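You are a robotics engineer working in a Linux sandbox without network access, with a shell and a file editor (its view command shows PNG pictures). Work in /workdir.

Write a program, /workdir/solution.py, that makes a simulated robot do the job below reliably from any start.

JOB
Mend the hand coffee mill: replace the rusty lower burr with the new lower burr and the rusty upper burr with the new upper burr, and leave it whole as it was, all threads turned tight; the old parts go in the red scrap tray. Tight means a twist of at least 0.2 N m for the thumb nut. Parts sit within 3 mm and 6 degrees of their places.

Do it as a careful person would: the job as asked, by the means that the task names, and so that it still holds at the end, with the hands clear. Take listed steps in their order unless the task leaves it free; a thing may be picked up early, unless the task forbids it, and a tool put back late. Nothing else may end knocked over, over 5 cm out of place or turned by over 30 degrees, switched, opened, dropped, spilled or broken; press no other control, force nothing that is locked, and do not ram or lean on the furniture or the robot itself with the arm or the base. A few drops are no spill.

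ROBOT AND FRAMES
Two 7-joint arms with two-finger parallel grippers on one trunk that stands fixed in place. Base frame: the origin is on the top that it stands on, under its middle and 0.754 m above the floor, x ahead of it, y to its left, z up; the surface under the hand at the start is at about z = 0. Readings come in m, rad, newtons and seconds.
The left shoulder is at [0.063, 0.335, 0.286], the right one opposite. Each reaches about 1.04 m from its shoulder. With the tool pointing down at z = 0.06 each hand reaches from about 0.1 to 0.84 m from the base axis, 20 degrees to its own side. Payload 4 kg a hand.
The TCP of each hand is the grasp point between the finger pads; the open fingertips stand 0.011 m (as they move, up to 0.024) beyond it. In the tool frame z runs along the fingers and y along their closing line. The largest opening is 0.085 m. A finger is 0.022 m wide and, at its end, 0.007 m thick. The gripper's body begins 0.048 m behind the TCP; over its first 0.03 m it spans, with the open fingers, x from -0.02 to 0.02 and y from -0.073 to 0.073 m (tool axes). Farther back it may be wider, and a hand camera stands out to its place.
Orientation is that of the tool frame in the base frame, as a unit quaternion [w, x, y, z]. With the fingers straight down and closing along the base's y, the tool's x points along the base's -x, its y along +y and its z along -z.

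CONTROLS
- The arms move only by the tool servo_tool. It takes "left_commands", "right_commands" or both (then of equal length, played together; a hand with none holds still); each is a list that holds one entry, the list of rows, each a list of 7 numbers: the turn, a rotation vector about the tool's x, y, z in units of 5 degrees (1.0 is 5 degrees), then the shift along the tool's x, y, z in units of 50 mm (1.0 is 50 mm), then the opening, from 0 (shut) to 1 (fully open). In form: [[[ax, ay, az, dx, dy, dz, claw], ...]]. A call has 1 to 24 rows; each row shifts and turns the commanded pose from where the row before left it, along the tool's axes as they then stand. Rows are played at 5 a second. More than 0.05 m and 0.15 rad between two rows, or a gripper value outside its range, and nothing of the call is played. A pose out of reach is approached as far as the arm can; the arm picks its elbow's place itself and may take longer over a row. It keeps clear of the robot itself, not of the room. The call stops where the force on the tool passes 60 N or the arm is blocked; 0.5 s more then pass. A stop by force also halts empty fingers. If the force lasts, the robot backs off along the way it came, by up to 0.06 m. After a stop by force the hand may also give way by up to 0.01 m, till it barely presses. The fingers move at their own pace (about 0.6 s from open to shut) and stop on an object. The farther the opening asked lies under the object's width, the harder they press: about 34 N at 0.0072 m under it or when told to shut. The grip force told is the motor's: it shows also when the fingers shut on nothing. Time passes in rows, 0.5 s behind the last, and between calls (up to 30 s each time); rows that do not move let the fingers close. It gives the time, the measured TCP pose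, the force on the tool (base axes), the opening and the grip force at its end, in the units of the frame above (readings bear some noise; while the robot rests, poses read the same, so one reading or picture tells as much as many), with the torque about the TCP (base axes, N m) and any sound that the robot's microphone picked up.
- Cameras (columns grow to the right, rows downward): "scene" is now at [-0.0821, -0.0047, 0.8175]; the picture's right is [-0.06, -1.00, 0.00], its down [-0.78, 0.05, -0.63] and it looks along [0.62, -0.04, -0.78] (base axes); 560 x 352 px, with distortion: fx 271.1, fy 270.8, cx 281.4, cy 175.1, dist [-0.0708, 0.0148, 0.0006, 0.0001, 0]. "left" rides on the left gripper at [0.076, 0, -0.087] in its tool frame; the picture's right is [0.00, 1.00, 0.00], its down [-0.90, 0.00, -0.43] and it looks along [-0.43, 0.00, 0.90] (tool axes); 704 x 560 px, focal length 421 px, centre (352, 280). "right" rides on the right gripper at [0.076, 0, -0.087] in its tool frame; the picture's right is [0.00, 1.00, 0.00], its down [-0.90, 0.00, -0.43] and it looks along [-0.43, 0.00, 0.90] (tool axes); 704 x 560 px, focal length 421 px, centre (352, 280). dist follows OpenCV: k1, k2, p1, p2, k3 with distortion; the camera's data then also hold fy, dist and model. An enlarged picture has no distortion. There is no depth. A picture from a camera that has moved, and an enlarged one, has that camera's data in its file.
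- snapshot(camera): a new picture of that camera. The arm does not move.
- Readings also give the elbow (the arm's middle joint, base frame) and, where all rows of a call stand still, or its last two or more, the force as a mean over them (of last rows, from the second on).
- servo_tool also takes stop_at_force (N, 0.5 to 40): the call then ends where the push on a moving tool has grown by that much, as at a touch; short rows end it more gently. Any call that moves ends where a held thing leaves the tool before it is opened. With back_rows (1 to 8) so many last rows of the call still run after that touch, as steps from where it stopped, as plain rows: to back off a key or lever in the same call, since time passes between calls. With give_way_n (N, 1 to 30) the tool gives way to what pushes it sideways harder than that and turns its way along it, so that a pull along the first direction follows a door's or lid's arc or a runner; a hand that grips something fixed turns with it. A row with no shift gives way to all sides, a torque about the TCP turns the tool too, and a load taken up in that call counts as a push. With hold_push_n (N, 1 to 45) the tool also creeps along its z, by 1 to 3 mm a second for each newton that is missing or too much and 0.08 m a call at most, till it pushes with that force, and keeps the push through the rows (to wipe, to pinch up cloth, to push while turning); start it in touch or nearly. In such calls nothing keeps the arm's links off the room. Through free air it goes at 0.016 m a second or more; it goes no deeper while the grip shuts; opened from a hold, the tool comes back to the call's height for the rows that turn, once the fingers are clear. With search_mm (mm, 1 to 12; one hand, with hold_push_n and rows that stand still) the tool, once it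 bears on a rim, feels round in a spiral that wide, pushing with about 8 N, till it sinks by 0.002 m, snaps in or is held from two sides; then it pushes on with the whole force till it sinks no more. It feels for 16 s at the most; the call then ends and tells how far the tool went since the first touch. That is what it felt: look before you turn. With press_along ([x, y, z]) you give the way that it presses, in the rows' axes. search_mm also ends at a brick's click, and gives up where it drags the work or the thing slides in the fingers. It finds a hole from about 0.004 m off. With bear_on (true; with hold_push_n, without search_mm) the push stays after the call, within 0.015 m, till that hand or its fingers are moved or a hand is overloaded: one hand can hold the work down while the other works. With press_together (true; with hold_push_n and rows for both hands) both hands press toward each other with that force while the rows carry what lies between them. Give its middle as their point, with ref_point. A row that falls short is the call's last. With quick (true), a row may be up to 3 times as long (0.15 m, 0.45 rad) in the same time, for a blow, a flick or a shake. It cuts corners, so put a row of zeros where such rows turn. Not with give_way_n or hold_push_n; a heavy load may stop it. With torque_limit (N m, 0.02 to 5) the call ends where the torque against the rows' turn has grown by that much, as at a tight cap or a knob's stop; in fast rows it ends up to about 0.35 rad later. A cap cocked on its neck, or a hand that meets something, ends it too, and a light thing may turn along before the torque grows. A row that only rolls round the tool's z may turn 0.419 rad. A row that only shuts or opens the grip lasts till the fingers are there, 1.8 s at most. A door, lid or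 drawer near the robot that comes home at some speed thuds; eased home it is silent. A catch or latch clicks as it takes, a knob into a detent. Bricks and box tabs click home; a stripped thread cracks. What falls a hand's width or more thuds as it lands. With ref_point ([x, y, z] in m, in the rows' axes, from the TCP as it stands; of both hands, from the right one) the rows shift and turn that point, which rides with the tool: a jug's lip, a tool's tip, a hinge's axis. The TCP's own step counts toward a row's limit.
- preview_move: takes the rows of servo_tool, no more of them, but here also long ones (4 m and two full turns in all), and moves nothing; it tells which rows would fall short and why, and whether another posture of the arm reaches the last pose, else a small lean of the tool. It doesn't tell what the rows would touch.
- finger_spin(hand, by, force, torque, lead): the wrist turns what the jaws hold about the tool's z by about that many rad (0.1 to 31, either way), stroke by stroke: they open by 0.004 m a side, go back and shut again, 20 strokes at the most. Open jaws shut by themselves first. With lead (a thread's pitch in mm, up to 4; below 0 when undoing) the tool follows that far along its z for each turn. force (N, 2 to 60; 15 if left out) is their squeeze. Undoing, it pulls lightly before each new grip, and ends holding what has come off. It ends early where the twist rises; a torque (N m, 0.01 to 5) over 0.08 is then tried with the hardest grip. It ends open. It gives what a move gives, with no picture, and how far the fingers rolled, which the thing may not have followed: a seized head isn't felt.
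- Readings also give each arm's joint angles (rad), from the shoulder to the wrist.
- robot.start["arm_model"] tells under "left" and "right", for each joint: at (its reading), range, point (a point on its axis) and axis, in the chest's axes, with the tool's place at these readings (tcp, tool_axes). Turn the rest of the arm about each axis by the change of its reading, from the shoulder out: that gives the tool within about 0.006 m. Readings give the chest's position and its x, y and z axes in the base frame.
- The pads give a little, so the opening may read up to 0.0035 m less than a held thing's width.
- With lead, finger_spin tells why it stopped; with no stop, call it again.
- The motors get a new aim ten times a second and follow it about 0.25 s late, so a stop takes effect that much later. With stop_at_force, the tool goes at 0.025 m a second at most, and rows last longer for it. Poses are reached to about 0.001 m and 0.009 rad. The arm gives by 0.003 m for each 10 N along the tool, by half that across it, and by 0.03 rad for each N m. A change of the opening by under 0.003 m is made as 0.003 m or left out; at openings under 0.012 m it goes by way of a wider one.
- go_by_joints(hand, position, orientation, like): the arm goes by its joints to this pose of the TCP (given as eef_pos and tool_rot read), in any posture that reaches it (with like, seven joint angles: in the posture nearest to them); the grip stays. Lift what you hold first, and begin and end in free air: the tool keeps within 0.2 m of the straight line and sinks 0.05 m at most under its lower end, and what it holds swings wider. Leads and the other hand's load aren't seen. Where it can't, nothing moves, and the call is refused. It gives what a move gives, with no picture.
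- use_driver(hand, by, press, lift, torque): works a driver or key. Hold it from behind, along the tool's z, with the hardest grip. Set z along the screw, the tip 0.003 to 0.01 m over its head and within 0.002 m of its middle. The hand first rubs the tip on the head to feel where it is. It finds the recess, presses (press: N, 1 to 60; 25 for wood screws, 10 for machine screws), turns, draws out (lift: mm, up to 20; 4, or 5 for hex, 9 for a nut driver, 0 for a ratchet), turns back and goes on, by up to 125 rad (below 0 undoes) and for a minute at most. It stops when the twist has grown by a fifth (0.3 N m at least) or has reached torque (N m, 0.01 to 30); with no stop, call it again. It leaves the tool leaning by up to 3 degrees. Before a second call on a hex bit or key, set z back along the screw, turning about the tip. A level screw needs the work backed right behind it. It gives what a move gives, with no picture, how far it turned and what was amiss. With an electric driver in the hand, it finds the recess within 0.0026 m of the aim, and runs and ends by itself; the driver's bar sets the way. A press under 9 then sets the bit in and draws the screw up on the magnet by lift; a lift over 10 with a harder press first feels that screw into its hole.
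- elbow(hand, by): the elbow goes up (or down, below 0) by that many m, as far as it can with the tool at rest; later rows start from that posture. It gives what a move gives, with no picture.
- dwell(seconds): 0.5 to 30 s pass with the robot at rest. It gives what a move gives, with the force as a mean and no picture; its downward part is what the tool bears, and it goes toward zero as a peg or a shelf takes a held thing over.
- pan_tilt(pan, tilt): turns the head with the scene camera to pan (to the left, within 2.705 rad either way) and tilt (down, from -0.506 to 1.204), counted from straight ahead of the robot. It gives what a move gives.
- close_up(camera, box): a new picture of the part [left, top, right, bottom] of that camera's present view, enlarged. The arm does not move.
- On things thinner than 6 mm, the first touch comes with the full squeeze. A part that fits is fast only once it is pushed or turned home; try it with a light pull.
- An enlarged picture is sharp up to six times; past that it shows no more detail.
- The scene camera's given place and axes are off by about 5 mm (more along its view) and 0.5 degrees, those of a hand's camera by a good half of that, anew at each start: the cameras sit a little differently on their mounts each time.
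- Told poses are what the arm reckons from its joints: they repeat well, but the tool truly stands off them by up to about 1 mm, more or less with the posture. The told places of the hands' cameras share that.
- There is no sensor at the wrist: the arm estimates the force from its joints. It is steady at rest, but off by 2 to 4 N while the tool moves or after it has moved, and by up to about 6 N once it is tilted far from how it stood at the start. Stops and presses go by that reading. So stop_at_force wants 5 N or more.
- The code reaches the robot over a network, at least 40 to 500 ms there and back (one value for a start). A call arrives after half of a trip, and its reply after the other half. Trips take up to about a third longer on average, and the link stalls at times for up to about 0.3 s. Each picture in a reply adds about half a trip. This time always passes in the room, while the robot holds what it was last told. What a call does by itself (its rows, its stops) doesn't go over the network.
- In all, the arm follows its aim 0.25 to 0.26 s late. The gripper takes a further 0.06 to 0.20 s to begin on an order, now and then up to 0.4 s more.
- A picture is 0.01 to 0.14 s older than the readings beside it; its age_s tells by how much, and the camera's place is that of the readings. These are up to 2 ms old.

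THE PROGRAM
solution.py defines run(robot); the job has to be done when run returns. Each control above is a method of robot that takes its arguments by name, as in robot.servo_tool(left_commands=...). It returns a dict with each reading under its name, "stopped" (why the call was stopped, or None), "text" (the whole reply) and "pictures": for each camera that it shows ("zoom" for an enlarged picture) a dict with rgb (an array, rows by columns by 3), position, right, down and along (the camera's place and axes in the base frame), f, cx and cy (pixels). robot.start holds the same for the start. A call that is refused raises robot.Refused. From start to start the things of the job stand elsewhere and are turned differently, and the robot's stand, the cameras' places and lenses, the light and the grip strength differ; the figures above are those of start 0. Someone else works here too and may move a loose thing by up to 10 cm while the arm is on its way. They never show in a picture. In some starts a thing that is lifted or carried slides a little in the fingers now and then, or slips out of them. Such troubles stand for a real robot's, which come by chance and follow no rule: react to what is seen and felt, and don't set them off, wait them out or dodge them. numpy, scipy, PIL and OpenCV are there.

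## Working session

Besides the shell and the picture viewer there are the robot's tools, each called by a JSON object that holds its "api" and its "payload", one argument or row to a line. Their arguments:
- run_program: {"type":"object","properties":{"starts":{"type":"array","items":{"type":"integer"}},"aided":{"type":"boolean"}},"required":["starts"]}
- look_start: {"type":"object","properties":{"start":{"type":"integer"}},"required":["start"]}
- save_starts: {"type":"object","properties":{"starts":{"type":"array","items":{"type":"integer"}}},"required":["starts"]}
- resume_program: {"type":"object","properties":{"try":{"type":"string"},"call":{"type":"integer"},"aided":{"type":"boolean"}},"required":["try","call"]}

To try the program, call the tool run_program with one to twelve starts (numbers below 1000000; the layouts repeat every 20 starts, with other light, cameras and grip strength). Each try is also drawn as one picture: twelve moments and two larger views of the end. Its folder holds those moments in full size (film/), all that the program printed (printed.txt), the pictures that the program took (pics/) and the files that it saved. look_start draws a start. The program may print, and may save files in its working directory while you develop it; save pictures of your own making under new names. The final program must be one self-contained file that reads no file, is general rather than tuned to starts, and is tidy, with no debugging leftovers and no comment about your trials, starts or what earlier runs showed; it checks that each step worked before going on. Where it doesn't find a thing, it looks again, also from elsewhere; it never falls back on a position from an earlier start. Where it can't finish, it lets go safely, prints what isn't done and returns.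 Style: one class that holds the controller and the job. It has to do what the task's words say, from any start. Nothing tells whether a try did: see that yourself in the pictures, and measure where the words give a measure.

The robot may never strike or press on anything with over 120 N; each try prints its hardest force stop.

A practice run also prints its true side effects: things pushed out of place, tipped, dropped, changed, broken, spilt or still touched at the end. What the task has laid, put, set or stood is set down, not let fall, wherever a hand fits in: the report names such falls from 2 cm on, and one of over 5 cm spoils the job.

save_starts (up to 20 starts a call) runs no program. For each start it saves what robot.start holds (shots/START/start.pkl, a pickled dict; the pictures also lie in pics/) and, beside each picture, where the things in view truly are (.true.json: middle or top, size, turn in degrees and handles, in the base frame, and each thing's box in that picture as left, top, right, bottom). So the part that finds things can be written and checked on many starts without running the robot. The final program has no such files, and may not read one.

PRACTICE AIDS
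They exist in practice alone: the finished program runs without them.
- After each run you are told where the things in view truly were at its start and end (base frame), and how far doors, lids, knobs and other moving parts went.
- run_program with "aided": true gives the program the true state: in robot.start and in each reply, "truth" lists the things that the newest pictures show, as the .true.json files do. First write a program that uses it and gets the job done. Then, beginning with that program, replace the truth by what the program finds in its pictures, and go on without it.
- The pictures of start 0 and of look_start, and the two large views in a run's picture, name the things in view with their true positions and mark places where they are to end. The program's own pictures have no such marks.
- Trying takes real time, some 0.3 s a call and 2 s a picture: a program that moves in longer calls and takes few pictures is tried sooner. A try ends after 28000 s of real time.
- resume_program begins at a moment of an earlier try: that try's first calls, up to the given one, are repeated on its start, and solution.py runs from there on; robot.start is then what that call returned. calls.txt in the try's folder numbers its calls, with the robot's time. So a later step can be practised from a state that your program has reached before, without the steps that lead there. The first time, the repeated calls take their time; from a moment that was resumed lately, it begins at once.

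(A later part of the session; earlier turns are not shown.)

```bash
cd /workdir && ls dev && wc -l dev/core.py && sed -n 1,330p dev/core.py
```

```text
arm.py
axis.py
base.py
core.py
core_012.py
core_013.py
core_016.py
core_017.py
core_018.py
core_019.py
core_020.py
core_023.py
core_025.py
core_026.py
core_027.py
core_old.py
e.py
ed.py
ev.py
lg.sh
lies.py
mk.sh
mont.py
nutset.pkl
nutset.py
off.py
rect.py
t1.py
t2.py
t3.py
t4.py
t5.py
t6.py
t7.py
tail.py
1433 dev/core.py
"""Mend a hand coffee mill: take it apart, swap both burrs and build it up again.

All parts sit on one upright shaft. Burrs and housing are held with the hand
tilted, so that the shaft passes in front of the palm. Things are found by
fitting their edges to the pictures of the hand cameras.

Poses are 4 x 4 matrices in the base frame; lengths are in m, angles in degrees.
A thing's origin is the middle of its foot (for the crank: of its hub).
"""
from types import SimpleNamespace

import cv2
import numpy as np
from numpy.linalg import inv, norm
from scipy.ndimage import gaussian_filter1d
from scipy.spatial import ConvexHull, Delaunay, cKDTree
from scipy.spatial.transform import Rotation

MM = 0.001
UP = np.array([0.0, 0.0, 1.0])
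FULL_OPENING = 0.085


def shift(x=0.0, y=0.0, z=0.0):
    pose = np.eye(4)
    pose[:3, 3] = x, y, z
    return pose


def turn(x=0.0, y=0.0, z=0.0):
    pose = np.eye(4)
    pose[:3, :3] = Rotation.from_rotvec([x, y, z], degrees=True).as_matrix()
    return pose


def turn_of(pose):
    return Rotation.from_matrix(pose[:3, :3]).as_rotvec(degrees=True)


def yaw_of(pose):
    return np.degrees(np.arctan2(-pose[0, 1], pose[1, 1]))


def lean_of(pose):
    return np.degrees(np.arccos(np.clip(pose[2, 2], -1, 1)))


def wrap(angle):
    return (angle + 180) % 360 - 180


def apply(pose, points):
    return points @ pose[:3, :3].T + pose[:3, 3]


def nudge(pose, by, angles=(0, 0, 0)):
    """Shift a pose and turn it about its own origin, both in base axes."""
    return shift(*(pose[:3, 3] + by)) @ turn(*angles) @ shift(*-pose[:3, 3]) @ pose


def attitude(heading, tilt):
    """Tool with its camera toward the heading, the fingers tilted that way."""
    return turn(z=heading) @ turn(y=-tilt) @ turn(x=180)


def ring(radius, z, count=48, wall=0, x=0):
    """Points, tangents and facing of a round edge, given in mm.

    A top edge faces up; one at the foot of a wall faces out (1) or in (-1).
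    """
    angles = np.linspace(0, 2 * np.pi, count, endpoint=False)
    out = np.column_stack([np.cos(angles), np.sin(angles), np.zeros(count)])
    facing = wall * out if wall else np.tile(UP, (count, 1))
    return np.stack([(radius * out + [x, 0, z]) * MM, np.cross(UP, out), facing], 1)


def line(start, end, count=20, wall=0):
    """The same for a straight edge; the outside lies to its right."""
    along = np.subtract(end, start) / norm(np.subtract(end, start))
    facing = wall * np.cross(along, UP) if wall else UP
    return np.array([[p * MM, along, facing] for p in np.linspace(start, end, count)])


def oblong(x, y, z, count=20, wall=0):
    """The same for an oblong with these half sides, less its corners."""
    u, v = x - 9, y - 9
    return np.vstack([line((s * u, s * y, z), (-s * u, s * y, z), count, wall) for s in (-1, 1)]
                     + [line((s * x, -s * v, z), (s * x, s * v, z), count, wall) for s in (-1, 1)])


def lathe(*profile, x=0):
    """Corners of a round, convex piece with these radii at these heights, in mm."""
    return np.vstack([ring(radius, z, 32, x=x)[:, 0] for radius, z in profile])


def creases(hull):
    """Points along the edges of a convex piece, with the tangent and both faces' normals."""
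    for face, neighbours in enumerate(hull.neighbors):
        for other in neighbours[neighbours > face]:
            a, b = hull.points[np.intersect1d(hull.simplices[face], hull.simplices[other])]
            for point in np.linspace(a, b, 3 + int(norm(b - a) / 0.003))[1:-1]:
                yield point, (b - a) / norm(b - a), *hull.equations[[face, other], :3]


def fingertip(opening):
    """How far the fingers reach beyond the TCP."""
    return np.sqrt(0.0571 ** 2 - (opening / 2 - 0.0055) ** 2) - 0.0328


def shape(edges, face=None, bulk=(), sag=0, tilt=0, tcp=(0, 0, 0), **more):
    """An upright thing's edges, points of its own colour and points the hand must avoid."""
    sagging = turn(y=-sag)[:3, :3].T
    return SimpleNamespace(
        edges=np.vstack(edges) @ sagging, face=np.vstack(face or edges)[:, 0] @ sagging,
        bulk=np.vstack([*edges, *bulk])[:, 0] @ sagging, sag=sag,
        grip=shift(*np.multiply(tcp, MM)) @ attitude(0, tilt), lean=0, lying=np.eye(4), hulls=(),
        **{"yaws": (0,), "snug": 0, "midway": 90, **more})


def varied(record, **changes):
    return SimpleNamespace(**{**vars(record), **changes})


def fallen(part, lean=0, pinch=(0, 0, 0), width=0, depth=0, tilt=-40, side=0):
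    """The shape of a part that lies with its top leaning toward x, and how it is then gripped."""
    lying = turn(y=lean) @ turn(z=side)
    corners = apply(lying, np.vstack(part.pieces))
    low, high = corners.min(0), corners.max(0)
    lying = shift(*-(low + high)[:2] / 2, -low[2]) @ lying
    hulls = [ConvexHull(apply(lying, piece)) for piece in part.pieces]
    edges = [np.array(list(creases(hull))) for hull in hulls]
    face = 0.8 * edges[0][:, 0] + 0.2 * edges[0][:, 0].mean(0)
    return varied(
        part, lean=lean, lying=lying, hulls=hulls, edges=np.vstack(edges), foot=0.01,
        face=face[::len(face) // 24], bulk=np.vstack([hull.points for hull in hulls]),
        yaws=range(0, 360, 15) if lean % 180 or len(part.yaws) > 1 else (0,),
        grip=(shift(*apply(lying, np.multiply(pinch, MM))) @ attitude(0, tilt)
              @ shift(z=depth * MM - fingertip(width * MM))),
        width=width * MM, opening=min(width * MM + 0.014, FULL_OPENING))


# seat: height of a part's foot over the mill's foot; foot: radius it stands on;
# sag: how it tips when loose; tilt, tcp, width, opening: how it is gripped;
# aside: how far from the mill it waits; back: how far it is held back to see past it;
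# snug: how much its measured place tells about the shaft's;
# pieces: its convex solids, the first of its colour; rests: other ways it can lie.
LOWER_BURR = shape(
    [ring(27.9, 12.3, 72), ring(28, 0, wall=1), ring(5.5, 12, 32), ring(5.5, 0, 16, -1)],
    [ring(23, 12, 16), ring(13, 12, 8)], colour="steel", seat=0.104, foot=0.027, snug=0.4,
    tilt=50, tcp=(-6.5, 0, 23), width=0.055, opening=0.074, aside=0.17, back=0.14,
    pieces=[lathe((28, 0), (28, 12.3)), lathe((5.5, 0), (5.5, 12.3))],
    rests=[(90, (0, 0, 17.5), 55, 11), (180, (0, 0, -5), 55, 11)])
UPPER_BURR = shape(
    [ring(28, 12, 72), ring(28, 1, wall=1), ring(13, 22, 24), ring(5.5, 22, 32)],
    [ring(23, 12, 16), ring(10, 22, 8)], colour="steel", seat=0.117, foot=0.027, snug=0.4,
    tilt=50, tcp=(-6.5, 0, 23), width=0.055, opening=0.074, aside=0.17, back=0.14,
    pieces=[lathe((28, 0), (28, 12)), lathe((13, 12), (13, 22)), lathe((5.5, 0), (5.5, 22))],
    rests=[(90, (0, 0, 17.5), 55, 11), (180, (0, 0, 0), 55, 11)])
HOUSING = shape(
    [ring(27, 70), ring(20.7, 70), ring(39, 44), ring(39, 0, wall=1)],
    [ring(34, 48, 16), ring(24, 70, 8)], colour="iron", seat=0.092, foot=0.039,
    tilt=50, tcp=(-6.5, 0, 76.5), width=0.054, opening=0.076, aside=0.28, back=0.14,
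    pieces=[lathe((39, 0), (39, 44), (27, 53.5)), lathe((27, 50), (27, 70)),
            lathe((20.7, 50), (20.7, 70)), lathe((35, 0), (35, 9))],
    rests=[(90, (0, 0, 33), 78, 7), (180, (0, 0, 22), 78, 8)])
HOPPER = shape(
    [ring(44.9, 54, 72), ring(41.9, 54, 72), ring(44.9, 38, 24, 1)],
    [ring(42, 54, 16), ring(30, 54, 8)], colour="brass", seat=0.152, foot=0.02,
    tcp=(0, -42.8, 65), width=0.0045, opening=0.016, aside=0.15, back=0.04,
    pieces=[lathe((18, 10), (45, 36), (45, 54)), lathe((18, 0), (18, 11)),
            lathe((42, 50), (42, 54))],
    rests=[(54, (0, -42.8, 51), 4.5, 5, -25), (180, (0, 0, -1), 36, 5)])
CRANK_ARM = shape(
    [line((-15, side, 11.5), (-66, side, 11.5), 40) for side in (-7, 7)],
    bulk=[ring(13, 44, 12, x=-83)])
CRANK = shape(
    [ring(9, 14, 32), ring(4.35, 14, 32), ring(9, 0, 16, 1), CRANK_ARM.edges],
    [ring(6.5, 14, 8), line((-14, 0, 12), (-60, 0, 12), 10)], [ring(13, 44, 12, x=-83)],
    colour="iron", seat=0.212, foot=0.009, snug=0.8, sag=2, yaws=range(0, 360, 8),
    tcp=(-21, 0, 26.5), width=0.014, opening=0.036, aside=0.28, back=0,
    pieces=[np.array([(x, side * y, z) for x in (-6, -87.5) for side in (-1, 1)
                      for y, z in ((6, 4), (7, 5), (7, 11), (6, 12))]) * MM,
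            lathe((9, 0), (9, 14)), lathe((7, 18), (13, 24.5), (13, 41), (9.5, 44), x=-82.5)],
    rests=[*((80, (-83, 0, 32), 26, 6.5, -25, side) for side in (-90, 90)),
           (160, (-45, 0, 8), 14, 6, 0)], midway=135)
NUT = shape(
    [ring(14.2, 16, 64), ring(14.2, 5, 64, 1)], [ring(11, 17, 12), ring(5, 18, 6)],
    colour="brass", seat=0.226, foot=0.0075, snug=0.8,
    tcp=(0, 0, 27.5), width=0.028, opening=0.042, aside=0.11, back=0,
    pieces=[lathe((8, 3), (14.2, 5), (14.2, 15), (11, 18)), lathe((8, 0), (8, 4)),
            lathe((5.4, 0), (5.4, 4))],
    rests=[(90, (0, 0, 14), 28, 7), (180, (0, 0, 5), 28, 6.5)])
TRAY = shape(
    [oblong(75, 45, 25, wall=-1), oblong(75, 45, 1.5, wall=1), oblong(72, 42, 25, 10, 1)],
    [oblong(69, 39, 26, 6)], colour="red", foot=0.045, yaws=range(0, 180, 6))
CASE = shape([oblong(64, 64, 85, 30)])
BASE = shape(
    [ring(49.8, 92, 64), ring(34.2, 97.5, 48)], [ring(44, 92, 24)],
    [CASE.edges, oblong(75, 75, 10, 30), ring(5, 238, 8),
     *(line((-r, -s * r, z), (r, s * r, z)) for r, z in ((64, 85), (75, 10)) for s in (-1, 1))],
    colour="iron", seat=0.0, snug=0.2)
BASE_COVER = MM * np.array([(x * half, y * half, z) for half, z in ((79, 0), (79, 10), (67, 88))
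                            for x in (-1, 1) for y in (-1, 1)])
BOARD = shape([oblong(120, 340, 0, 60)])

SHAPES = {
    "base": BASE, "rusty lower burr": varied(LOWER_BURR, colour="rust", snug=0),
    "rusty upper burr": varied(UPPER_BURR, colour="rust", snug=0),
    "housing": HOUSING, "hopper": HOPPER, "crank": CRANK, "thumb nut": NUT,
    "new lower burr": LOWER_BURR, "new upper burr": UPPER_BURR, "tray": TRAY}
MILL = list(SHAPES)[:7]

STEPS = [
    ("right", "thumb nut", "bench"), ("right", "crank", "bench"),
    ("left", "hopper", "bench"), ("left", "housing", "bench"),
    ("left", "rusty upper burr", "tray"), ("left", "rusty lower burr", "tray"),
    ("right", "new lower burr", "mill"), ("right", "new upper burr", "mill"),
    ("left", "housing", "mill"), ("left", "hopper", "mill"),
    ("right", "crank", "mill"), ("right", "thumb nut", "mill")]

SIDE = {"left": 1, "right": -1}
OTHER = {"left": "right", "right": "left"}
HEADING = {"left": -90, "right": 70}
SHOULDER = np.array([0.063, 0.335, 0.286])
UPPER_ARM, FOREARM, WRIST_TO_TCP = 0.42, 0.314, 0.306
BOARD_TOP = 0.012
BOARD_HALF = np.array([0.12, 0.34])
TRAY_FLOOR = 0.004
SHAFT_SHOULDER = 0.224
SHAFT_TOP = 0.25
ON_SHAFT = 0.02
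THREAD_PITCH = 0.00125
THREAD_LENGTH = 0.005
CRANK_MIDDLE = np.array([-0.044, 0.0, 0.0])
CRANK_BAR = np.array([(x, 0, 0.008) for x in (-0.025, -0.04, -0.055)])
BAR_WIDTHS = (0.008, 0.014)
CRANK_DRAG = 0.7
STROKE = (-110, 190)
TWISTS = (0.3, 0.4)
MAKESHIFT_TILTS = (-50, -25, 25, 50, 75)
MAKESHIFT_COST = 0.012
MISHAP_COST = 0.007
AMPLE_ROOM = 0.015
PLACE_TOLERANCE = 0.003
ATTEMPTS = 14


class MillMender:
    def __init__(self, robot):
        self.robot = robot
        self.reading = robot.start
        self.held = None
        self.busy = "right"
        self.attempt = 0
        self.mishap = False
        self.mishap_tools = []
        self.upset = False
        self.aim = {hand: self.tool(hand) for hand in SIDE}
        self.opening = dict.fromkeys(SIDE, FULL_OPENING)
        self.first_view = {hand: self.view_of(hand, robot.start["pictures"][hand]) for hand in SIDE}
        self.camera_error = {hand: np.eye(4) for hand in SIDE}
        self.shape = dict(SHAPES)
        self.place = {name: "mill" if name in MILL else "bench" for name in SHAPES}
        self.pose = {name: shift(z=BOARD_TOP + SHAPES[name].seat) for name in MILL}
        self.home = {}
        self.board = None
        self.crank_yaw = None
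        self.nut_gap = 0.0
        self.height_doubt = 0.005
        self.last_view = None

    # ---------------------------------------------------------------- moving

    def tool(self, hand):
        w, x, y, z = self.reading[hand + "_tool_rot"]
        pose = shift(*self.reading[hand + "_eef_pos"])
        pose[:3, :3] = Rotation.from_quat([x, y, z, w]).as_matrix()
        return pose

    def width(self, hand):
        return self.reading[hand + "_gripper_width"]

    @staticmethod
    def from_shoulder(hand, point):
        return point - SHOULDER * (1, SIDE[hand], 1)

    def bearing(self, hand, tool):
        x, y, _ = self.from_shoulder(hand, tool[:3, 3])
        return np.degrees(np.arctan2(y, x))

    def heading(self, hand, tool):
        """The tool's heading, counted within the range of the wrist."""
        middle = self.bearing(hand, tool)
        return middle + wrap(yaw_of(tool) + 180 - middle)

    def path(self, hand, start, goal, step, turn_step=7.5):
        """Poses on the way to the goal, turning the way that the wrist can."""
        swivel = self.heading(hand, goal) - self.heading(hand, start)
        swing = turn_of(inv(turn(z=swivel) @ start) @ goal)
        way = goal[:3, 3] - start[:3, 3]
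        count = 1 + int(max(norm(way) / step, np.hypot(swivel, norm(swing)) / turn_step))
        return [nudge(start, k * way, (0, 0, k * swivel)) @ turn(*k * swing)
                for k in np.arange(1, count + 1) / count]

    def play(self, hand, poses, **options):
        """Lead the tool through the poses; tell whether it got to the last one."""
        claw = min(1.0, self.opening[hand] / FULL_OPENING)
        steps = [inv(a) @ b for a, b in zip([self.aim[hand], *poses], poses)]
        rows = np.round([[*turn_of(s) / 5, *s[:3, 3] / 0.05, claw] for s in steps], 6)
        for first in range(0, len(rows), 24):
            commands = {hand + "_commands": [rows[first:first + 24].tolist()]}
            self.reading = self.robot.servo_tool(**commands, **options)
            through = not self.reading["stopped"] and "out of reach" not in self.reading["text"]
            if not through:
                break
        miss = inv(poses[-1]) @ self.tool(hand)
        there = through and norm(miss[:3, 3]) < 0.003 and norm(turn_of(miss)) < 2
        self.aim[hand] = poses[-1] if there else self.tool(hand)
        self.follow_held(hand)
        return through

    def follow_held(self, hand):
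        """Keep track of the part in the fingers and notice when it is gone."""
        self.busy = hand
        if not self.held or self.held.hand != hand:
            return
        name = self.held.name
        self.pose[name] = self.tool(hand) @ self.held.pose
        if ("left the tool" in (self.reading["stopped"] or "")
                or self.width(hand) < 0.2 * self.shape[name].width):
```

```bash
cd /workdir && sed -n 330,760p dev/core.py
```

```text
                or self.width(hand) < 0.2 * self.shape[name].width):
            self.note_release()
            raise RuntimeError(f"the {name} slipped out of the fingers")

    def move(self, hand, goal, wary=False):
        """Move in a straight line through free air; if wary, slowly and only up to a touch."""
        step, options = 0.03 if self.held else 0.045, {}
        if wary:
            step, options = 0.01, {"stop_at_force": 12}
        if not self.play(hand, self.path(hand, self.aim[hand], goal, step), **options):
            raise RuntimeError(f"the {hand} hand did not get where it should")

    def swing(self, hand, goal):
        """Move by the joints in short stretches with the elbow up; where that fails, by rows."""
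        side = SIDE[hand]
        upright = max(goal[2, 2], self.aim[hand][2, 2]) < -0.99
        way = self.path(hand, self.aim[hand], goal, 0.45, 360 if upright else 45)
        for pose in [*(self.within_reach(hand, [between]) for between in way[:-1]), goal]:
            bearing = np.radians(self.bearing(hand, pose))
            wrist = np.radians(self.heading(hand, pose)) - bearing
            try:
                self.reading = self.robot.go_by_joints(
                    hand=hand, position=pose[:3, 3].tolist(),
                    orientation=np.roll(Rotation.from_matrix(pose[:3, :3]).as_quat(), 1).tolist(),
                    like=[-side * bearing, 0.4, 0, 1.5, 0, 1.2, -side * wrist])
                self.aim[hand] = self.tool(hand) if self.reading["stopped"] else pose
                self.follow_held(hand)
            except self.robot.Refused:
                self.play(hand, self.path(hand, self.aim[hand], pose, 0.03))
            if self.reading["stopped"]:
                raise RuntimeError(f"the {hand} hand did not get where it should")

    def within_reach(self, hand, poses):
        """The first of the poses that the arm reaches with ease, drawn nearer if none is."""
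        drawn = [shift(*-back * self.from_shoulder(hand, pose[:3, 3])[:2]) @ pose
                 for back in (0, 0.15, 0.3) for pose in poses]
        return min(drawn, key=lambda pose: max(self.strain(hand, pose), 0.005))

    def raised(self, hand, tool):
        """The tool lifted clear of the bench, and set more upright where the arm needs that."""
        high = shift(z=max(0, self.safe_height() - tool[2, 3])) @ tool
        upright = shift(*high[:3, 3]) @ attitude(self.heading(hand, tool), 0)
        return min([high, *self.path(hand, high, upright, 1)], key=lambda p: self.strain(hand, p))

    def travel(self, hand, goal):
        """Go up, across over everything on the bench, and down to the goal."""
        start = self.aim[hand]
        turning = norm(turn_of(inv(start) @ goal)) > 18
        if turning or norm((goal - start)[:2, 3]) > 0.03:
            if start[2, 3] < self.safe_height() - 0.003:
                self.move(hand, self.raised(hand, start))
            across = self.move if self.held and not turning else self.swing
            across(hand, self.raised(hand, goal))
        if not np.allclose(self.aim[hand], goal, atol=1e-4):
            wary = goal[2, 3] < SHAFT_TOP and (self.upset or self.cramped(hand, goal))
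            self.move(hand, goal, wary)

    def safe_height(self):
        hanging = 0.035
        if self.held:
            hanging = max(hanging, (self.aim[self.held.hand] - self.pose[self.held.name])[2, 3])
        return SHAFT_TOP + 0.025 + hanging

    def feel(self, hand, by, ledges=(), force=7):
        """Move straight up or down until something resists; tell whether nothing did.

        The hand slows down at the ledges, the distances where a touch is likely.
        """
        start, gone, poses = self.aim[hand], 0.0, []
        while not poses or gone < abs(by):
            slow = any(abs(gone - abs(ledge)) < 0.008 for ledge in ledges)
            gone = min(abs(by), gone + (0.0015 if slow else 0.005))
            poses.append(shift(z=np.sign(by) * gone) @ start)
        free = self.play(hand, poses, stop_at_force=force)
        if "on the row's line" in self.reading["text"]:
            self.aim[hand] = shift(z=(self.tool(hand) - start)[2, 3]) @ start
        return free

    def roll(self, hand, angle, pitch=0.0, **options):
        """Turn the tool about its own axis, following a thread of that pitch."""
        angles = np.linspace(0, angle, 2 + int(abs(angle) / 23))[1:]
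        poses = [self.aim[hand] @ turn(z=a) @ shift(z=pitch * a / 360) for a in angles]
        return self.play(hand, poses, **options)

    def fingers(self, hand, opening):
        self.opening[hand] = opening
        self.play(hand, [self.aim[hand]])

    def stand_by(self, hand):
        """Take a hand out of the other one's way."""
        goal = shift(0.45, 0.37 * SIDE[hand], 0.36) @ attitude(-60 * SIDE[hand], 25)
        if norm((goal - self.aim[hand])[:3, 3]) > 0.02:
            self.travel(hand, goal)

    @staticmethod
    def hand_boxes(opening):
        """Low and high corners of boxes round fingers, palm, camera and wrist."""
        half, tip = opening / 2, fingertip(opening)
        finger = np.array([
            [(-0.011, half, tip - 0.038), (0.011, half + 0.007, tip)],
            [(-0.008, half, tip - 0.042), (0.008, half + 0.014, tip - 0.006)],
            [(-0.018, half - 0.001, tip - 0.075), (0.018, half + 0.034, tip - 0.041)]])
        boxes = np.sort([
            *finger, *finger * [1, -1, 1],
            [(-0.02, -0.07, -0.09), (0.02, 0.07, -0.048)],
            [(-0.056, -0.04, -0.15), (0.04, 0.04, -0.083)],
            [(0.06, -0.025, -0.125), (0.098, 0.025, -0.095)],
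            [(-0.05, -0.05, -0.36), (0.05, 0.05, -0.15)]], axis=1)
        return boxes[:, 0], boxes[:, 1]

    # ---------------------------------------------------------------- seeing

    def view_of(self, hand, picture):
        told = shift(*picture["position"])
        axes = np.column_stack([picture[key] for key in ("right", "down", "along")])
        told[:3, :3] = Rotation.from_matrix(axes).as_matrix()
        image = np.log(cv2.GaussianBlur(np.float32(picture["rgb"]), (0, 0), 0.7) + 10)
        return SimpleNamespace(
            hand=hand, image=image, told=told, tool=self.tool(hand), opening=self.width(hand),
            focus=picture["f"], centre=np.array([picture["cx"], picture["cy"]]) - 0.5,
            cover=self.bulk(self.held.name) if self.held else None)

    def camera(self, view):
        return view.told @ self.camera_error[view.hand]

    def project(self, view, points):
        local = apply(inv(self.camera(view)), points)
        return view.centre + view.focus * local[..., :2] / np.maximum(local[..., 2:], 0.01)

    @staticmethod
    def sample(image, pixels):
        x, y = np.float32(pixels[..., 0]), np.float32(pixels[..., 1])
        return cv2.remap(image, x, y, cv2.INTER_LINEAR, borderMode=cv2.BORDER_REPLICATE)

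    def snapshot(self, hand):
        return self.view_of(hand, self.robot.snapshot(camera=hand)["pictures"][hand])

    def camera_mount(self, hand):
        return inv(self.first_view[hand].tool) @ self.first_view[hand].told

    def viewpoint(self, hand, target, heading, tilt, distance):
        """The tool pose from which the camera looks at the target."""
        tool = attitude(heading, tilt)
        return shift(*target - apply(tool @ self.camera_mount(hand), distance * UP)) @ tool

    def look_at(self, hand, target, heading, tilt, distance):
        """Aim the camera at the target, with another heading where the arm needs that."""
        poses = [self.viewpoint(hand, target, share * heading, tilt, distance)
                 for share in (1, 0.5, 0, 1.4)]
        self.travel(hand, self.within_reach(hand, poses))

    def close_up(self, hand, points, margin=0.014):
        """An enlarged picture that takes in the points."""
        now = varied(self.first_view[hand], told=self.tool(hand) @ self.camera_mount(hand))
        size = np.array(now.image.shape[1::-1])
        pixels = np.clip(self.project(now, points), 0, size)
        low, high = pixels.min(0), pixels.max(0)
        border = margin * now.focus / norm(points.mean(0) - now.told[:3, 3])
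        half = size / 2 * np.clip(((high - low + 2 * border) / size).max(), 0.2, 0.9)
        middle = np.clip((low + high) / 2, half, size - half)
        box = [int(round(v)) for v in (*middle - half, *middle + half)]
        picture = self.robot.close_up(camera=hand, box=box)["pictures"]["zoom"]
        self.last_view = self.view_of(hand, picture)
        return self.last_view

    def in_sight(self, view, points):
        """Which points lie in the picture and are not hidden by the fingers or its cover."""
        pixels = self.project(view, points)
        inside = ((pixels > 4) & (pixels < np.array(view.image.shape[1::-1]) - 5)).all(1)
        if view.cover is not None:
            inside &= Delaunay(self.project(view, view.cover)).find_simplex(pixels) < 0
        eye = (inv(view.tool) @ self.camera(view))[:3, 3]
        rays = apply(inv(view.tool), points)[:, None] - eye + 1e-9
        low, high = (corners[:6] - eye for corners in self.hand_boxes(view.opening))
        a, b = (low - 0.001) / rays, (high + 0.001) / rays
        enter, leave = np.minimum(a, b).max(2), np.maximum(a, b).min(2)
        return inside & ~((enter < leave) & (enter < 1) & (leave > 0)).any(1)

    @staticmethod
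    def showing(kind, eye):
        """The edge points of a shape that it shows to an eye at that place in its frame."""
        rays = kind.edges[:, 0] - eye
        front = np.einsum("nij,nj->ni", kind.edges[:, 2:], rays) < 0
        sharp = (kind.edges[:, 2] * kind.edges[:, -1]).sum(1) < 0.65
        seen = front.any(1) & (sharp | ~front.all(1)) if kind.hulls else front[:, 0]
        for hull in kind.hulls:
            closing = rays[seen] @ hull.equations[:, :3].T
            meeting = -(hull.equations @ [*eye, 1] + 0.3 * MM) / (closing + 1e-12)
            enter = np.where(closing < 0, meeting, 0).max(1)
            seen[seen.copy()] = enter > np.where(closing > 0, meeting, 1).min(1, initial=1)
        return kind.edges[seen]

    def edges_near(self, view, kind, pose, band):
        """Look across each visible edge point for the four strongest picture edges.

        Gives how each point moves across its edge with the pose, and the
        distances (in m at the thing) and strengths of those picture edges.
        """
        edges = self.showing(kind, (inv(pose) @ self.camera(view))[:3, 3])
        points, tangents = apply(pose, edges[:, 0]), edges[:, 1] @ pose[:3, :3].T
        seen = self.in_sight(view, points)
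        if seen.sum() < 12:
            return np.zeros((0, 6)), np.zeros((0, 4)), np.zeros((0, 4)), np.zeros(0)
        points, tangents = points[seen], tangents[seen]
        pixel = apply(inv(self.camera(view)), points)[:, 2].mean() / view.focus
        pixels = self.project(view, points)
        along = self.project(view, points + 1e-4 * tangents) - pixels
        along /= norm(along, axis=1, keepdims=True)
        across = along[:, ::-1] * [1, -1]
        motions = [*np.eye(3), *(np.cross(np.radians(a), points - pose[:3, 3]) for a in np.eye(3))]
        slopes = np.column_stack([
            ((self.project(view, points + 1e-4 * m) - pixels) * across).sum(1) for m in motions])
        span = int(band / pixel) + 5
        scan = pixels[:, None] + np.arange(-span, span + 1)[:, None] * across[:, None]
        profile = np.mean([self.sample(view.image, scan + k * along[:, None])
                           for k in (-3, -1.5, 0, 1.5, 3)], axis=0)
        change = norm(gaussian_filter1d(profile, 0.8, axis=1, order=1), axis=2)
        before, here, after = change[:, :-2], change[:, 1:-1], change[:, 2:]
        peaks = np.where((here > before) & (here >= after), here, 0)
        fine = np.clip((after - before) / (2 * (2 * here - before - after) + 1e-9), -0.5, 0.5)
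        best = np.argsort(-peaks, axis=1)[:, :4]
        offsets = best + 1 - span + np.take_along_axis(fine, best, 1)
        height = np.take_along_axis(peaks, best, 1)
        strength = height ** 2 / (height ** 2 + max(0.015, 3 * np.percentile(change, 30)) ** 2)
        slack = np.full(len(points), max(0.9 * pixel, 0.3 * MM))
        return slopes * 1e4 * pixel, offsets * pixel, strength, slack

    def fit(self, views, kind, guess, slide=0.005, rise=0.0003, lean=0.2, spin=0.0):
        """Fit a shape to pictures, within the given doubt about its pose.

        Gives the pose and the share of its edges that the pictures bear out.
        """
        doubt = np.array([slide, slide, rise, lean, lean, spin])
        random = np.random.default_rng(0)
        total, pose = np.zeros(6), guess
        for band in (1.6 * slide, 0.5 * slide, 0.15 * slide):
            found = [self.edges_near(view, kind, pose, max(band, MM)) for view in views]
            slopes, offsets, strength, slack = (np.concatenate(part) for part in zip(*found))
            if len(slopes) < 20:
                return guess, 0.0
            slack = np.maximum(slack, 0.06 * band)[:, None]
            slopes, offsets = slopes * doubt / slack, offsets / slack
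            odds = strength.ravel().astype(float) ** 2 + 1e-9
            draws = random.choice(odds.size, (400, 5), p=odds / odds.sum())
            steps = self.solve(slopes[draws // 4], offsets.ravel()[draws], 1.0, total)
            steps[0] = 0
            for keep in (20, 10, 5, 3, 1, 1):
                misses = offsets - (steps @ slopes.T)[:, :, None]
                match = strength * np.exp(-misses ** 2 / 2)
                merit = match.max(2).mean(1) - 0.006 * ((total + steps) ** 2).sum(1)
                match = match[np.argsort(-merit)[:keep]]
                targets = offsets[np.arange(len(offsets)), match.argmax(2)]
                steps = self.solve(slopes[None], targets, 0.3 * match.max(2)[:, :, None], total)
            total = total + steps[0]
            pose = nudge(guess, (total * doubt)[:3], (total * doubt)[3:])
        return pose, float(match.max(2).mean())

    @staticmethod
    def solve(slopes, targets, weights, so_far):
        """Many weighted least-squares steps at once, each drawn toward the first guess."""
        weighted = np.swapaxes(slopes * weights, 1, 2)
        return np.linalg.solve(weighted @ slopes + np.eye(6),
                               weighted @ targets[:, :, None] - so_far[:, None])[:, :, 0]

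    @staticmethod
    def colour_mask(view, colour):
        red, green, blue = np.moveaxis(view.image, 2, 0)
        grey = np.abs(red - blue) < 0.3
        light = green - np.percentile(green, 65)
        return np.float32({
            "steel": grey & (light > -0.5), "iron": grey & (light < -0.25),
            "brass": (green - blue > 0.55) & (red - green < 0.5),
            "rust": (red - green > 0.27) & (np.abs(green - blue - 0.4) < 0.17) & (light < -0.2),
            "red": (red - green > 0.55) & (green - blue < 0.2)}[colour])

    def spots(self, view, kind, level):
        """Poses at that level where the picture has a patch of the shape's colour and size."""
        mask = self.colour_mask(view, kind.colour)
        camera = self.camera(view)
        pixels = 3 * np.argwhere(mask[::3, ::3])[:30000, ::-1]
        rays = np.insert(pixels - view.centre, 2, view.focus, 1) @ camera[:3, :3].T / view.focus
        depth = (level + kind.face[0, 2] - camera[2, 3]) / np.minimum(rays[:, 2:], -0.01)
        anchors = camera[:3, 3] + depth * rays
        hidden = np.zeros_like(mask)
        hidden[pixels[:, 1], pixels[:, 0]] = ~self.in_sight(view, anchors)
        mask *= 1 - cv2.dilate(hidden, np.ones((7, 7)))
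        anchors = anchors[(mask[pixels[:, 1], pixels[:, 0]] > 0) & (rays[:, 2] < -0.4)]
        if not len(anchors):
            return []
        around = self.surroundings(kind)
        found = []
        for yaw in kind.yaws:
            face, rim = apply(turn(z=yaw), kind.face), apply(turn(z=yaw), around)
            places = anchors - face[0]
            inner, outer = (self.sample(mask, self.project(view, places[:, None] + p)).mean(1)
                            for p in (face, rim))
            merit = inner - 0.7 * outer
            for _ in range(4):
                best = places[merit.argmax()]
                if merit.max() > 0.42:
                    tied = (merit > merit.max() - 0.03) & (norm(places - best, axis=1) < 0.015)
                    found.append((merit.max(), shift(*places[tied].mean(0)) @ turn(z=yaw)))
                merit[norm(places - best, axis=1) < 0.03] = 0
        return [pose for _, pose in sorted(found, key=lambda item: -item[0])]

    @staticmethod
    def surroundings(kind):
        """Points a little outside the outline of a shape."""
        outward = ring(1, 0, 16, wall=1)[:, 2]
        return kind.bulk[(kind.bulk @ outward.T).argmax(0)] + 0.008 * outward

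    def teeth(self, view, pose):
        """How strongly the face of a burr that lies in that pose shows 24 teeth."""
        points = np.array([ring(r, 0, 240)[:, 0] for r in np.arange(18, 26.5, 0.25)])
        light = self.sample(view.image[:, :, 1], self.project(view, apply(pose, points))).mean(0)
        fine, coarse = (gaussian_filter1d(light, blur, mode="wrap") for blur in (0.8, 4))
        return float(np.median(np.ptp((fine - coarse).reshape(24, 10), axis=1)))

    def coloured(self, view, kind, pose):
        """The share of a shape's visible face that has its colour."""
        face = apply(pose, kind.face)
        pixels = self.project(view, face[self.in_sight(view, face)])
        mask = self.colour_mask(view, kind.colour)
        return self.sample(mask, pixels[None]).mean() if len(pixels) else 0.0

    # ------------------------------------------------------ where things are

    def bulk(self, name):
        return apply(self.pose[name], self.shape[name].bulk)

    def things_at(self, place):
        return [name for name in self.pose if self.place[name] == place]

    def landmark(self):
        """The part by which the mill is best measured as it now stands."""
        return next(name for name in ("hopper", "housing", "base") if self.place[name] == "mill")

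    def seat(self, name):
        """Where a part belongs: where it was first seen on the mill, else round the shaft."""
        height = BOARD_TOP + SHAPES[name].seat + (self.nut_gap if name == "thumb nut" else 0)
        return shift(*self.home.get(name, self.pose["base"][:2, 3]), height)

    def off_axis(self, pose):
        return norm((pose - self.pose["base"])[:2, 3])

    def beyond_board(self, points, inset=0.0):
        """Level vectors from the board's edge, moved inward by the inset, out to the points."""
        local = apply(inv(self.board), points)[..., :2]
        half = BOARD_HALF - inset
        return (local - np.clip(local, -half, half)) @ self.board[:2, :2].T

    def fence(self):
        """The x at which the free space before the board ends."""
        return apply(self.board, BOARD.bulk)[:, 0].min() - 0.08

    def over_tray(self, name, pose):
        if name == "tray" or "tray" not in self.pose:
            return False
        return (np.abs((inv(self.pose["tray"]) @ pose)[:2, 3]) < (0.056, 0.026)).all()

    @staticmethod
    def seated_poses(name, guess):
        """How a part can sit on the mill: upright, and the hopper also cocked in the housing."""
        cocked = shift(z=0.0345) @ turn(y=26) @ shift(z=-0.027)
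        yaws = range(0, 360, 20) if name == "hopper" else ()
        return [guess, *(guess @ turn(z=yaw) @ cocked @ turn(z=-yaw) for yaw in yaws)]

    def resting_poses(self, name, guess):
        """How a thing can lie about there: on the board, beside it or leaning on its edge."""
        spot, upright = shift(*guess[:2, 3]), turn(z=yaw_of(guess))
        if self.over_tray(name, guess):
            return [shift(z=self.pose["tray"][2, 3] + TRAY_FLOOR) @ spot @ upright]
        doubt, foot, poses = 0.01, self.shape[name].foot, []
        out = self.beyond_board(guess[:3, 3], doubt)
        gap = norm(out) - doubt
        if gap < doubt:
            poses.append(shift(z=BOARD_TOP))
        if gap > foot - doubt:
            poses.append(shift())
        if -doubt < gap < foot + doubt:
            lean = np.arctan(BOARD_TOP / (0.95 * foot + np.clip(gap, 0, foot)))
            axis = np.cross(UP, [*out / norm(out), 0])
            poses.append(shift(z=foot * np.sin(lean)) @ turn(*np.degrees(lean) * axis))
        return [spot @ pose @ upright for pose in poses]

    def note_axis(self, axis, trust=1.0):
        """Move the mill, with all that sits on it, toward a measured place of its shaft."""
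        by = trust * (axis - self.pose["base"][:2, 3])
        for part in self.things_at("mill"):
            self.pose[part] = shift(*by) @ self.pose[part]

    def note(self, name, pose, place):
        """Record a measured pose. What sits on the mill or in the tray moves with it."""
        self.place[name] = place
        if place == "mill":
            self.shape[name] = SHAPES[name]
        if place == "mill" and lean_of(pose) < 10:
            moved = self.off_axis(pose) > 0.006
            by = (pose - self.pose["base"])[:2, 3] * moved
            self.home = {part: place + by for part, place in self.home.items()}
            self.note_axis(pose[:2, 3], 1.0 if moved else SHAPES[name].snug)
            if name != "base":
                self.pose[name] = shift(*pose[:2, 3], self.seat(name)[2, 3]) @ turn(z=yaw_of(pose))
            return
        for part in self.things_at(name):
            self.pose[part] = shift(*(pose - self.pose[name])[:3, 3]) @ self.pose[part]
        self.pose[name] = pose
        if self.over_tray(name, pose):
            self.place[name] = "tray"

    def note_grip(self, hand, name, pose):
        """The part is now held, in that pose in the tool's frame."""
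        self.held = SimpleNamespace(hand=hand, name=name, pose=pose)
        self.place[name] = "hand"
        self.mishap_tools = []
        self.follow_held(hand)

    def note_release(self):
        """The held part now lies under where it left the fingers."""
        name, self.held = self.held.name, None
        pose = self.pose[name]
        if self.off_axis(pose) < ON_SHAFT:
            self.note(name, self.seat(name) @ turn(z=yaw_of(pose)), "mill")
            if SHAPES[name].snug:
                self.home.pop(name, None)
        else:
            self.note(name, self.resting_poses(name, pose)[0], "bench")

    # --------------------------------------------------------------- finding

    def looks_like(self, view, name, kind, pose, share=0.35):
```

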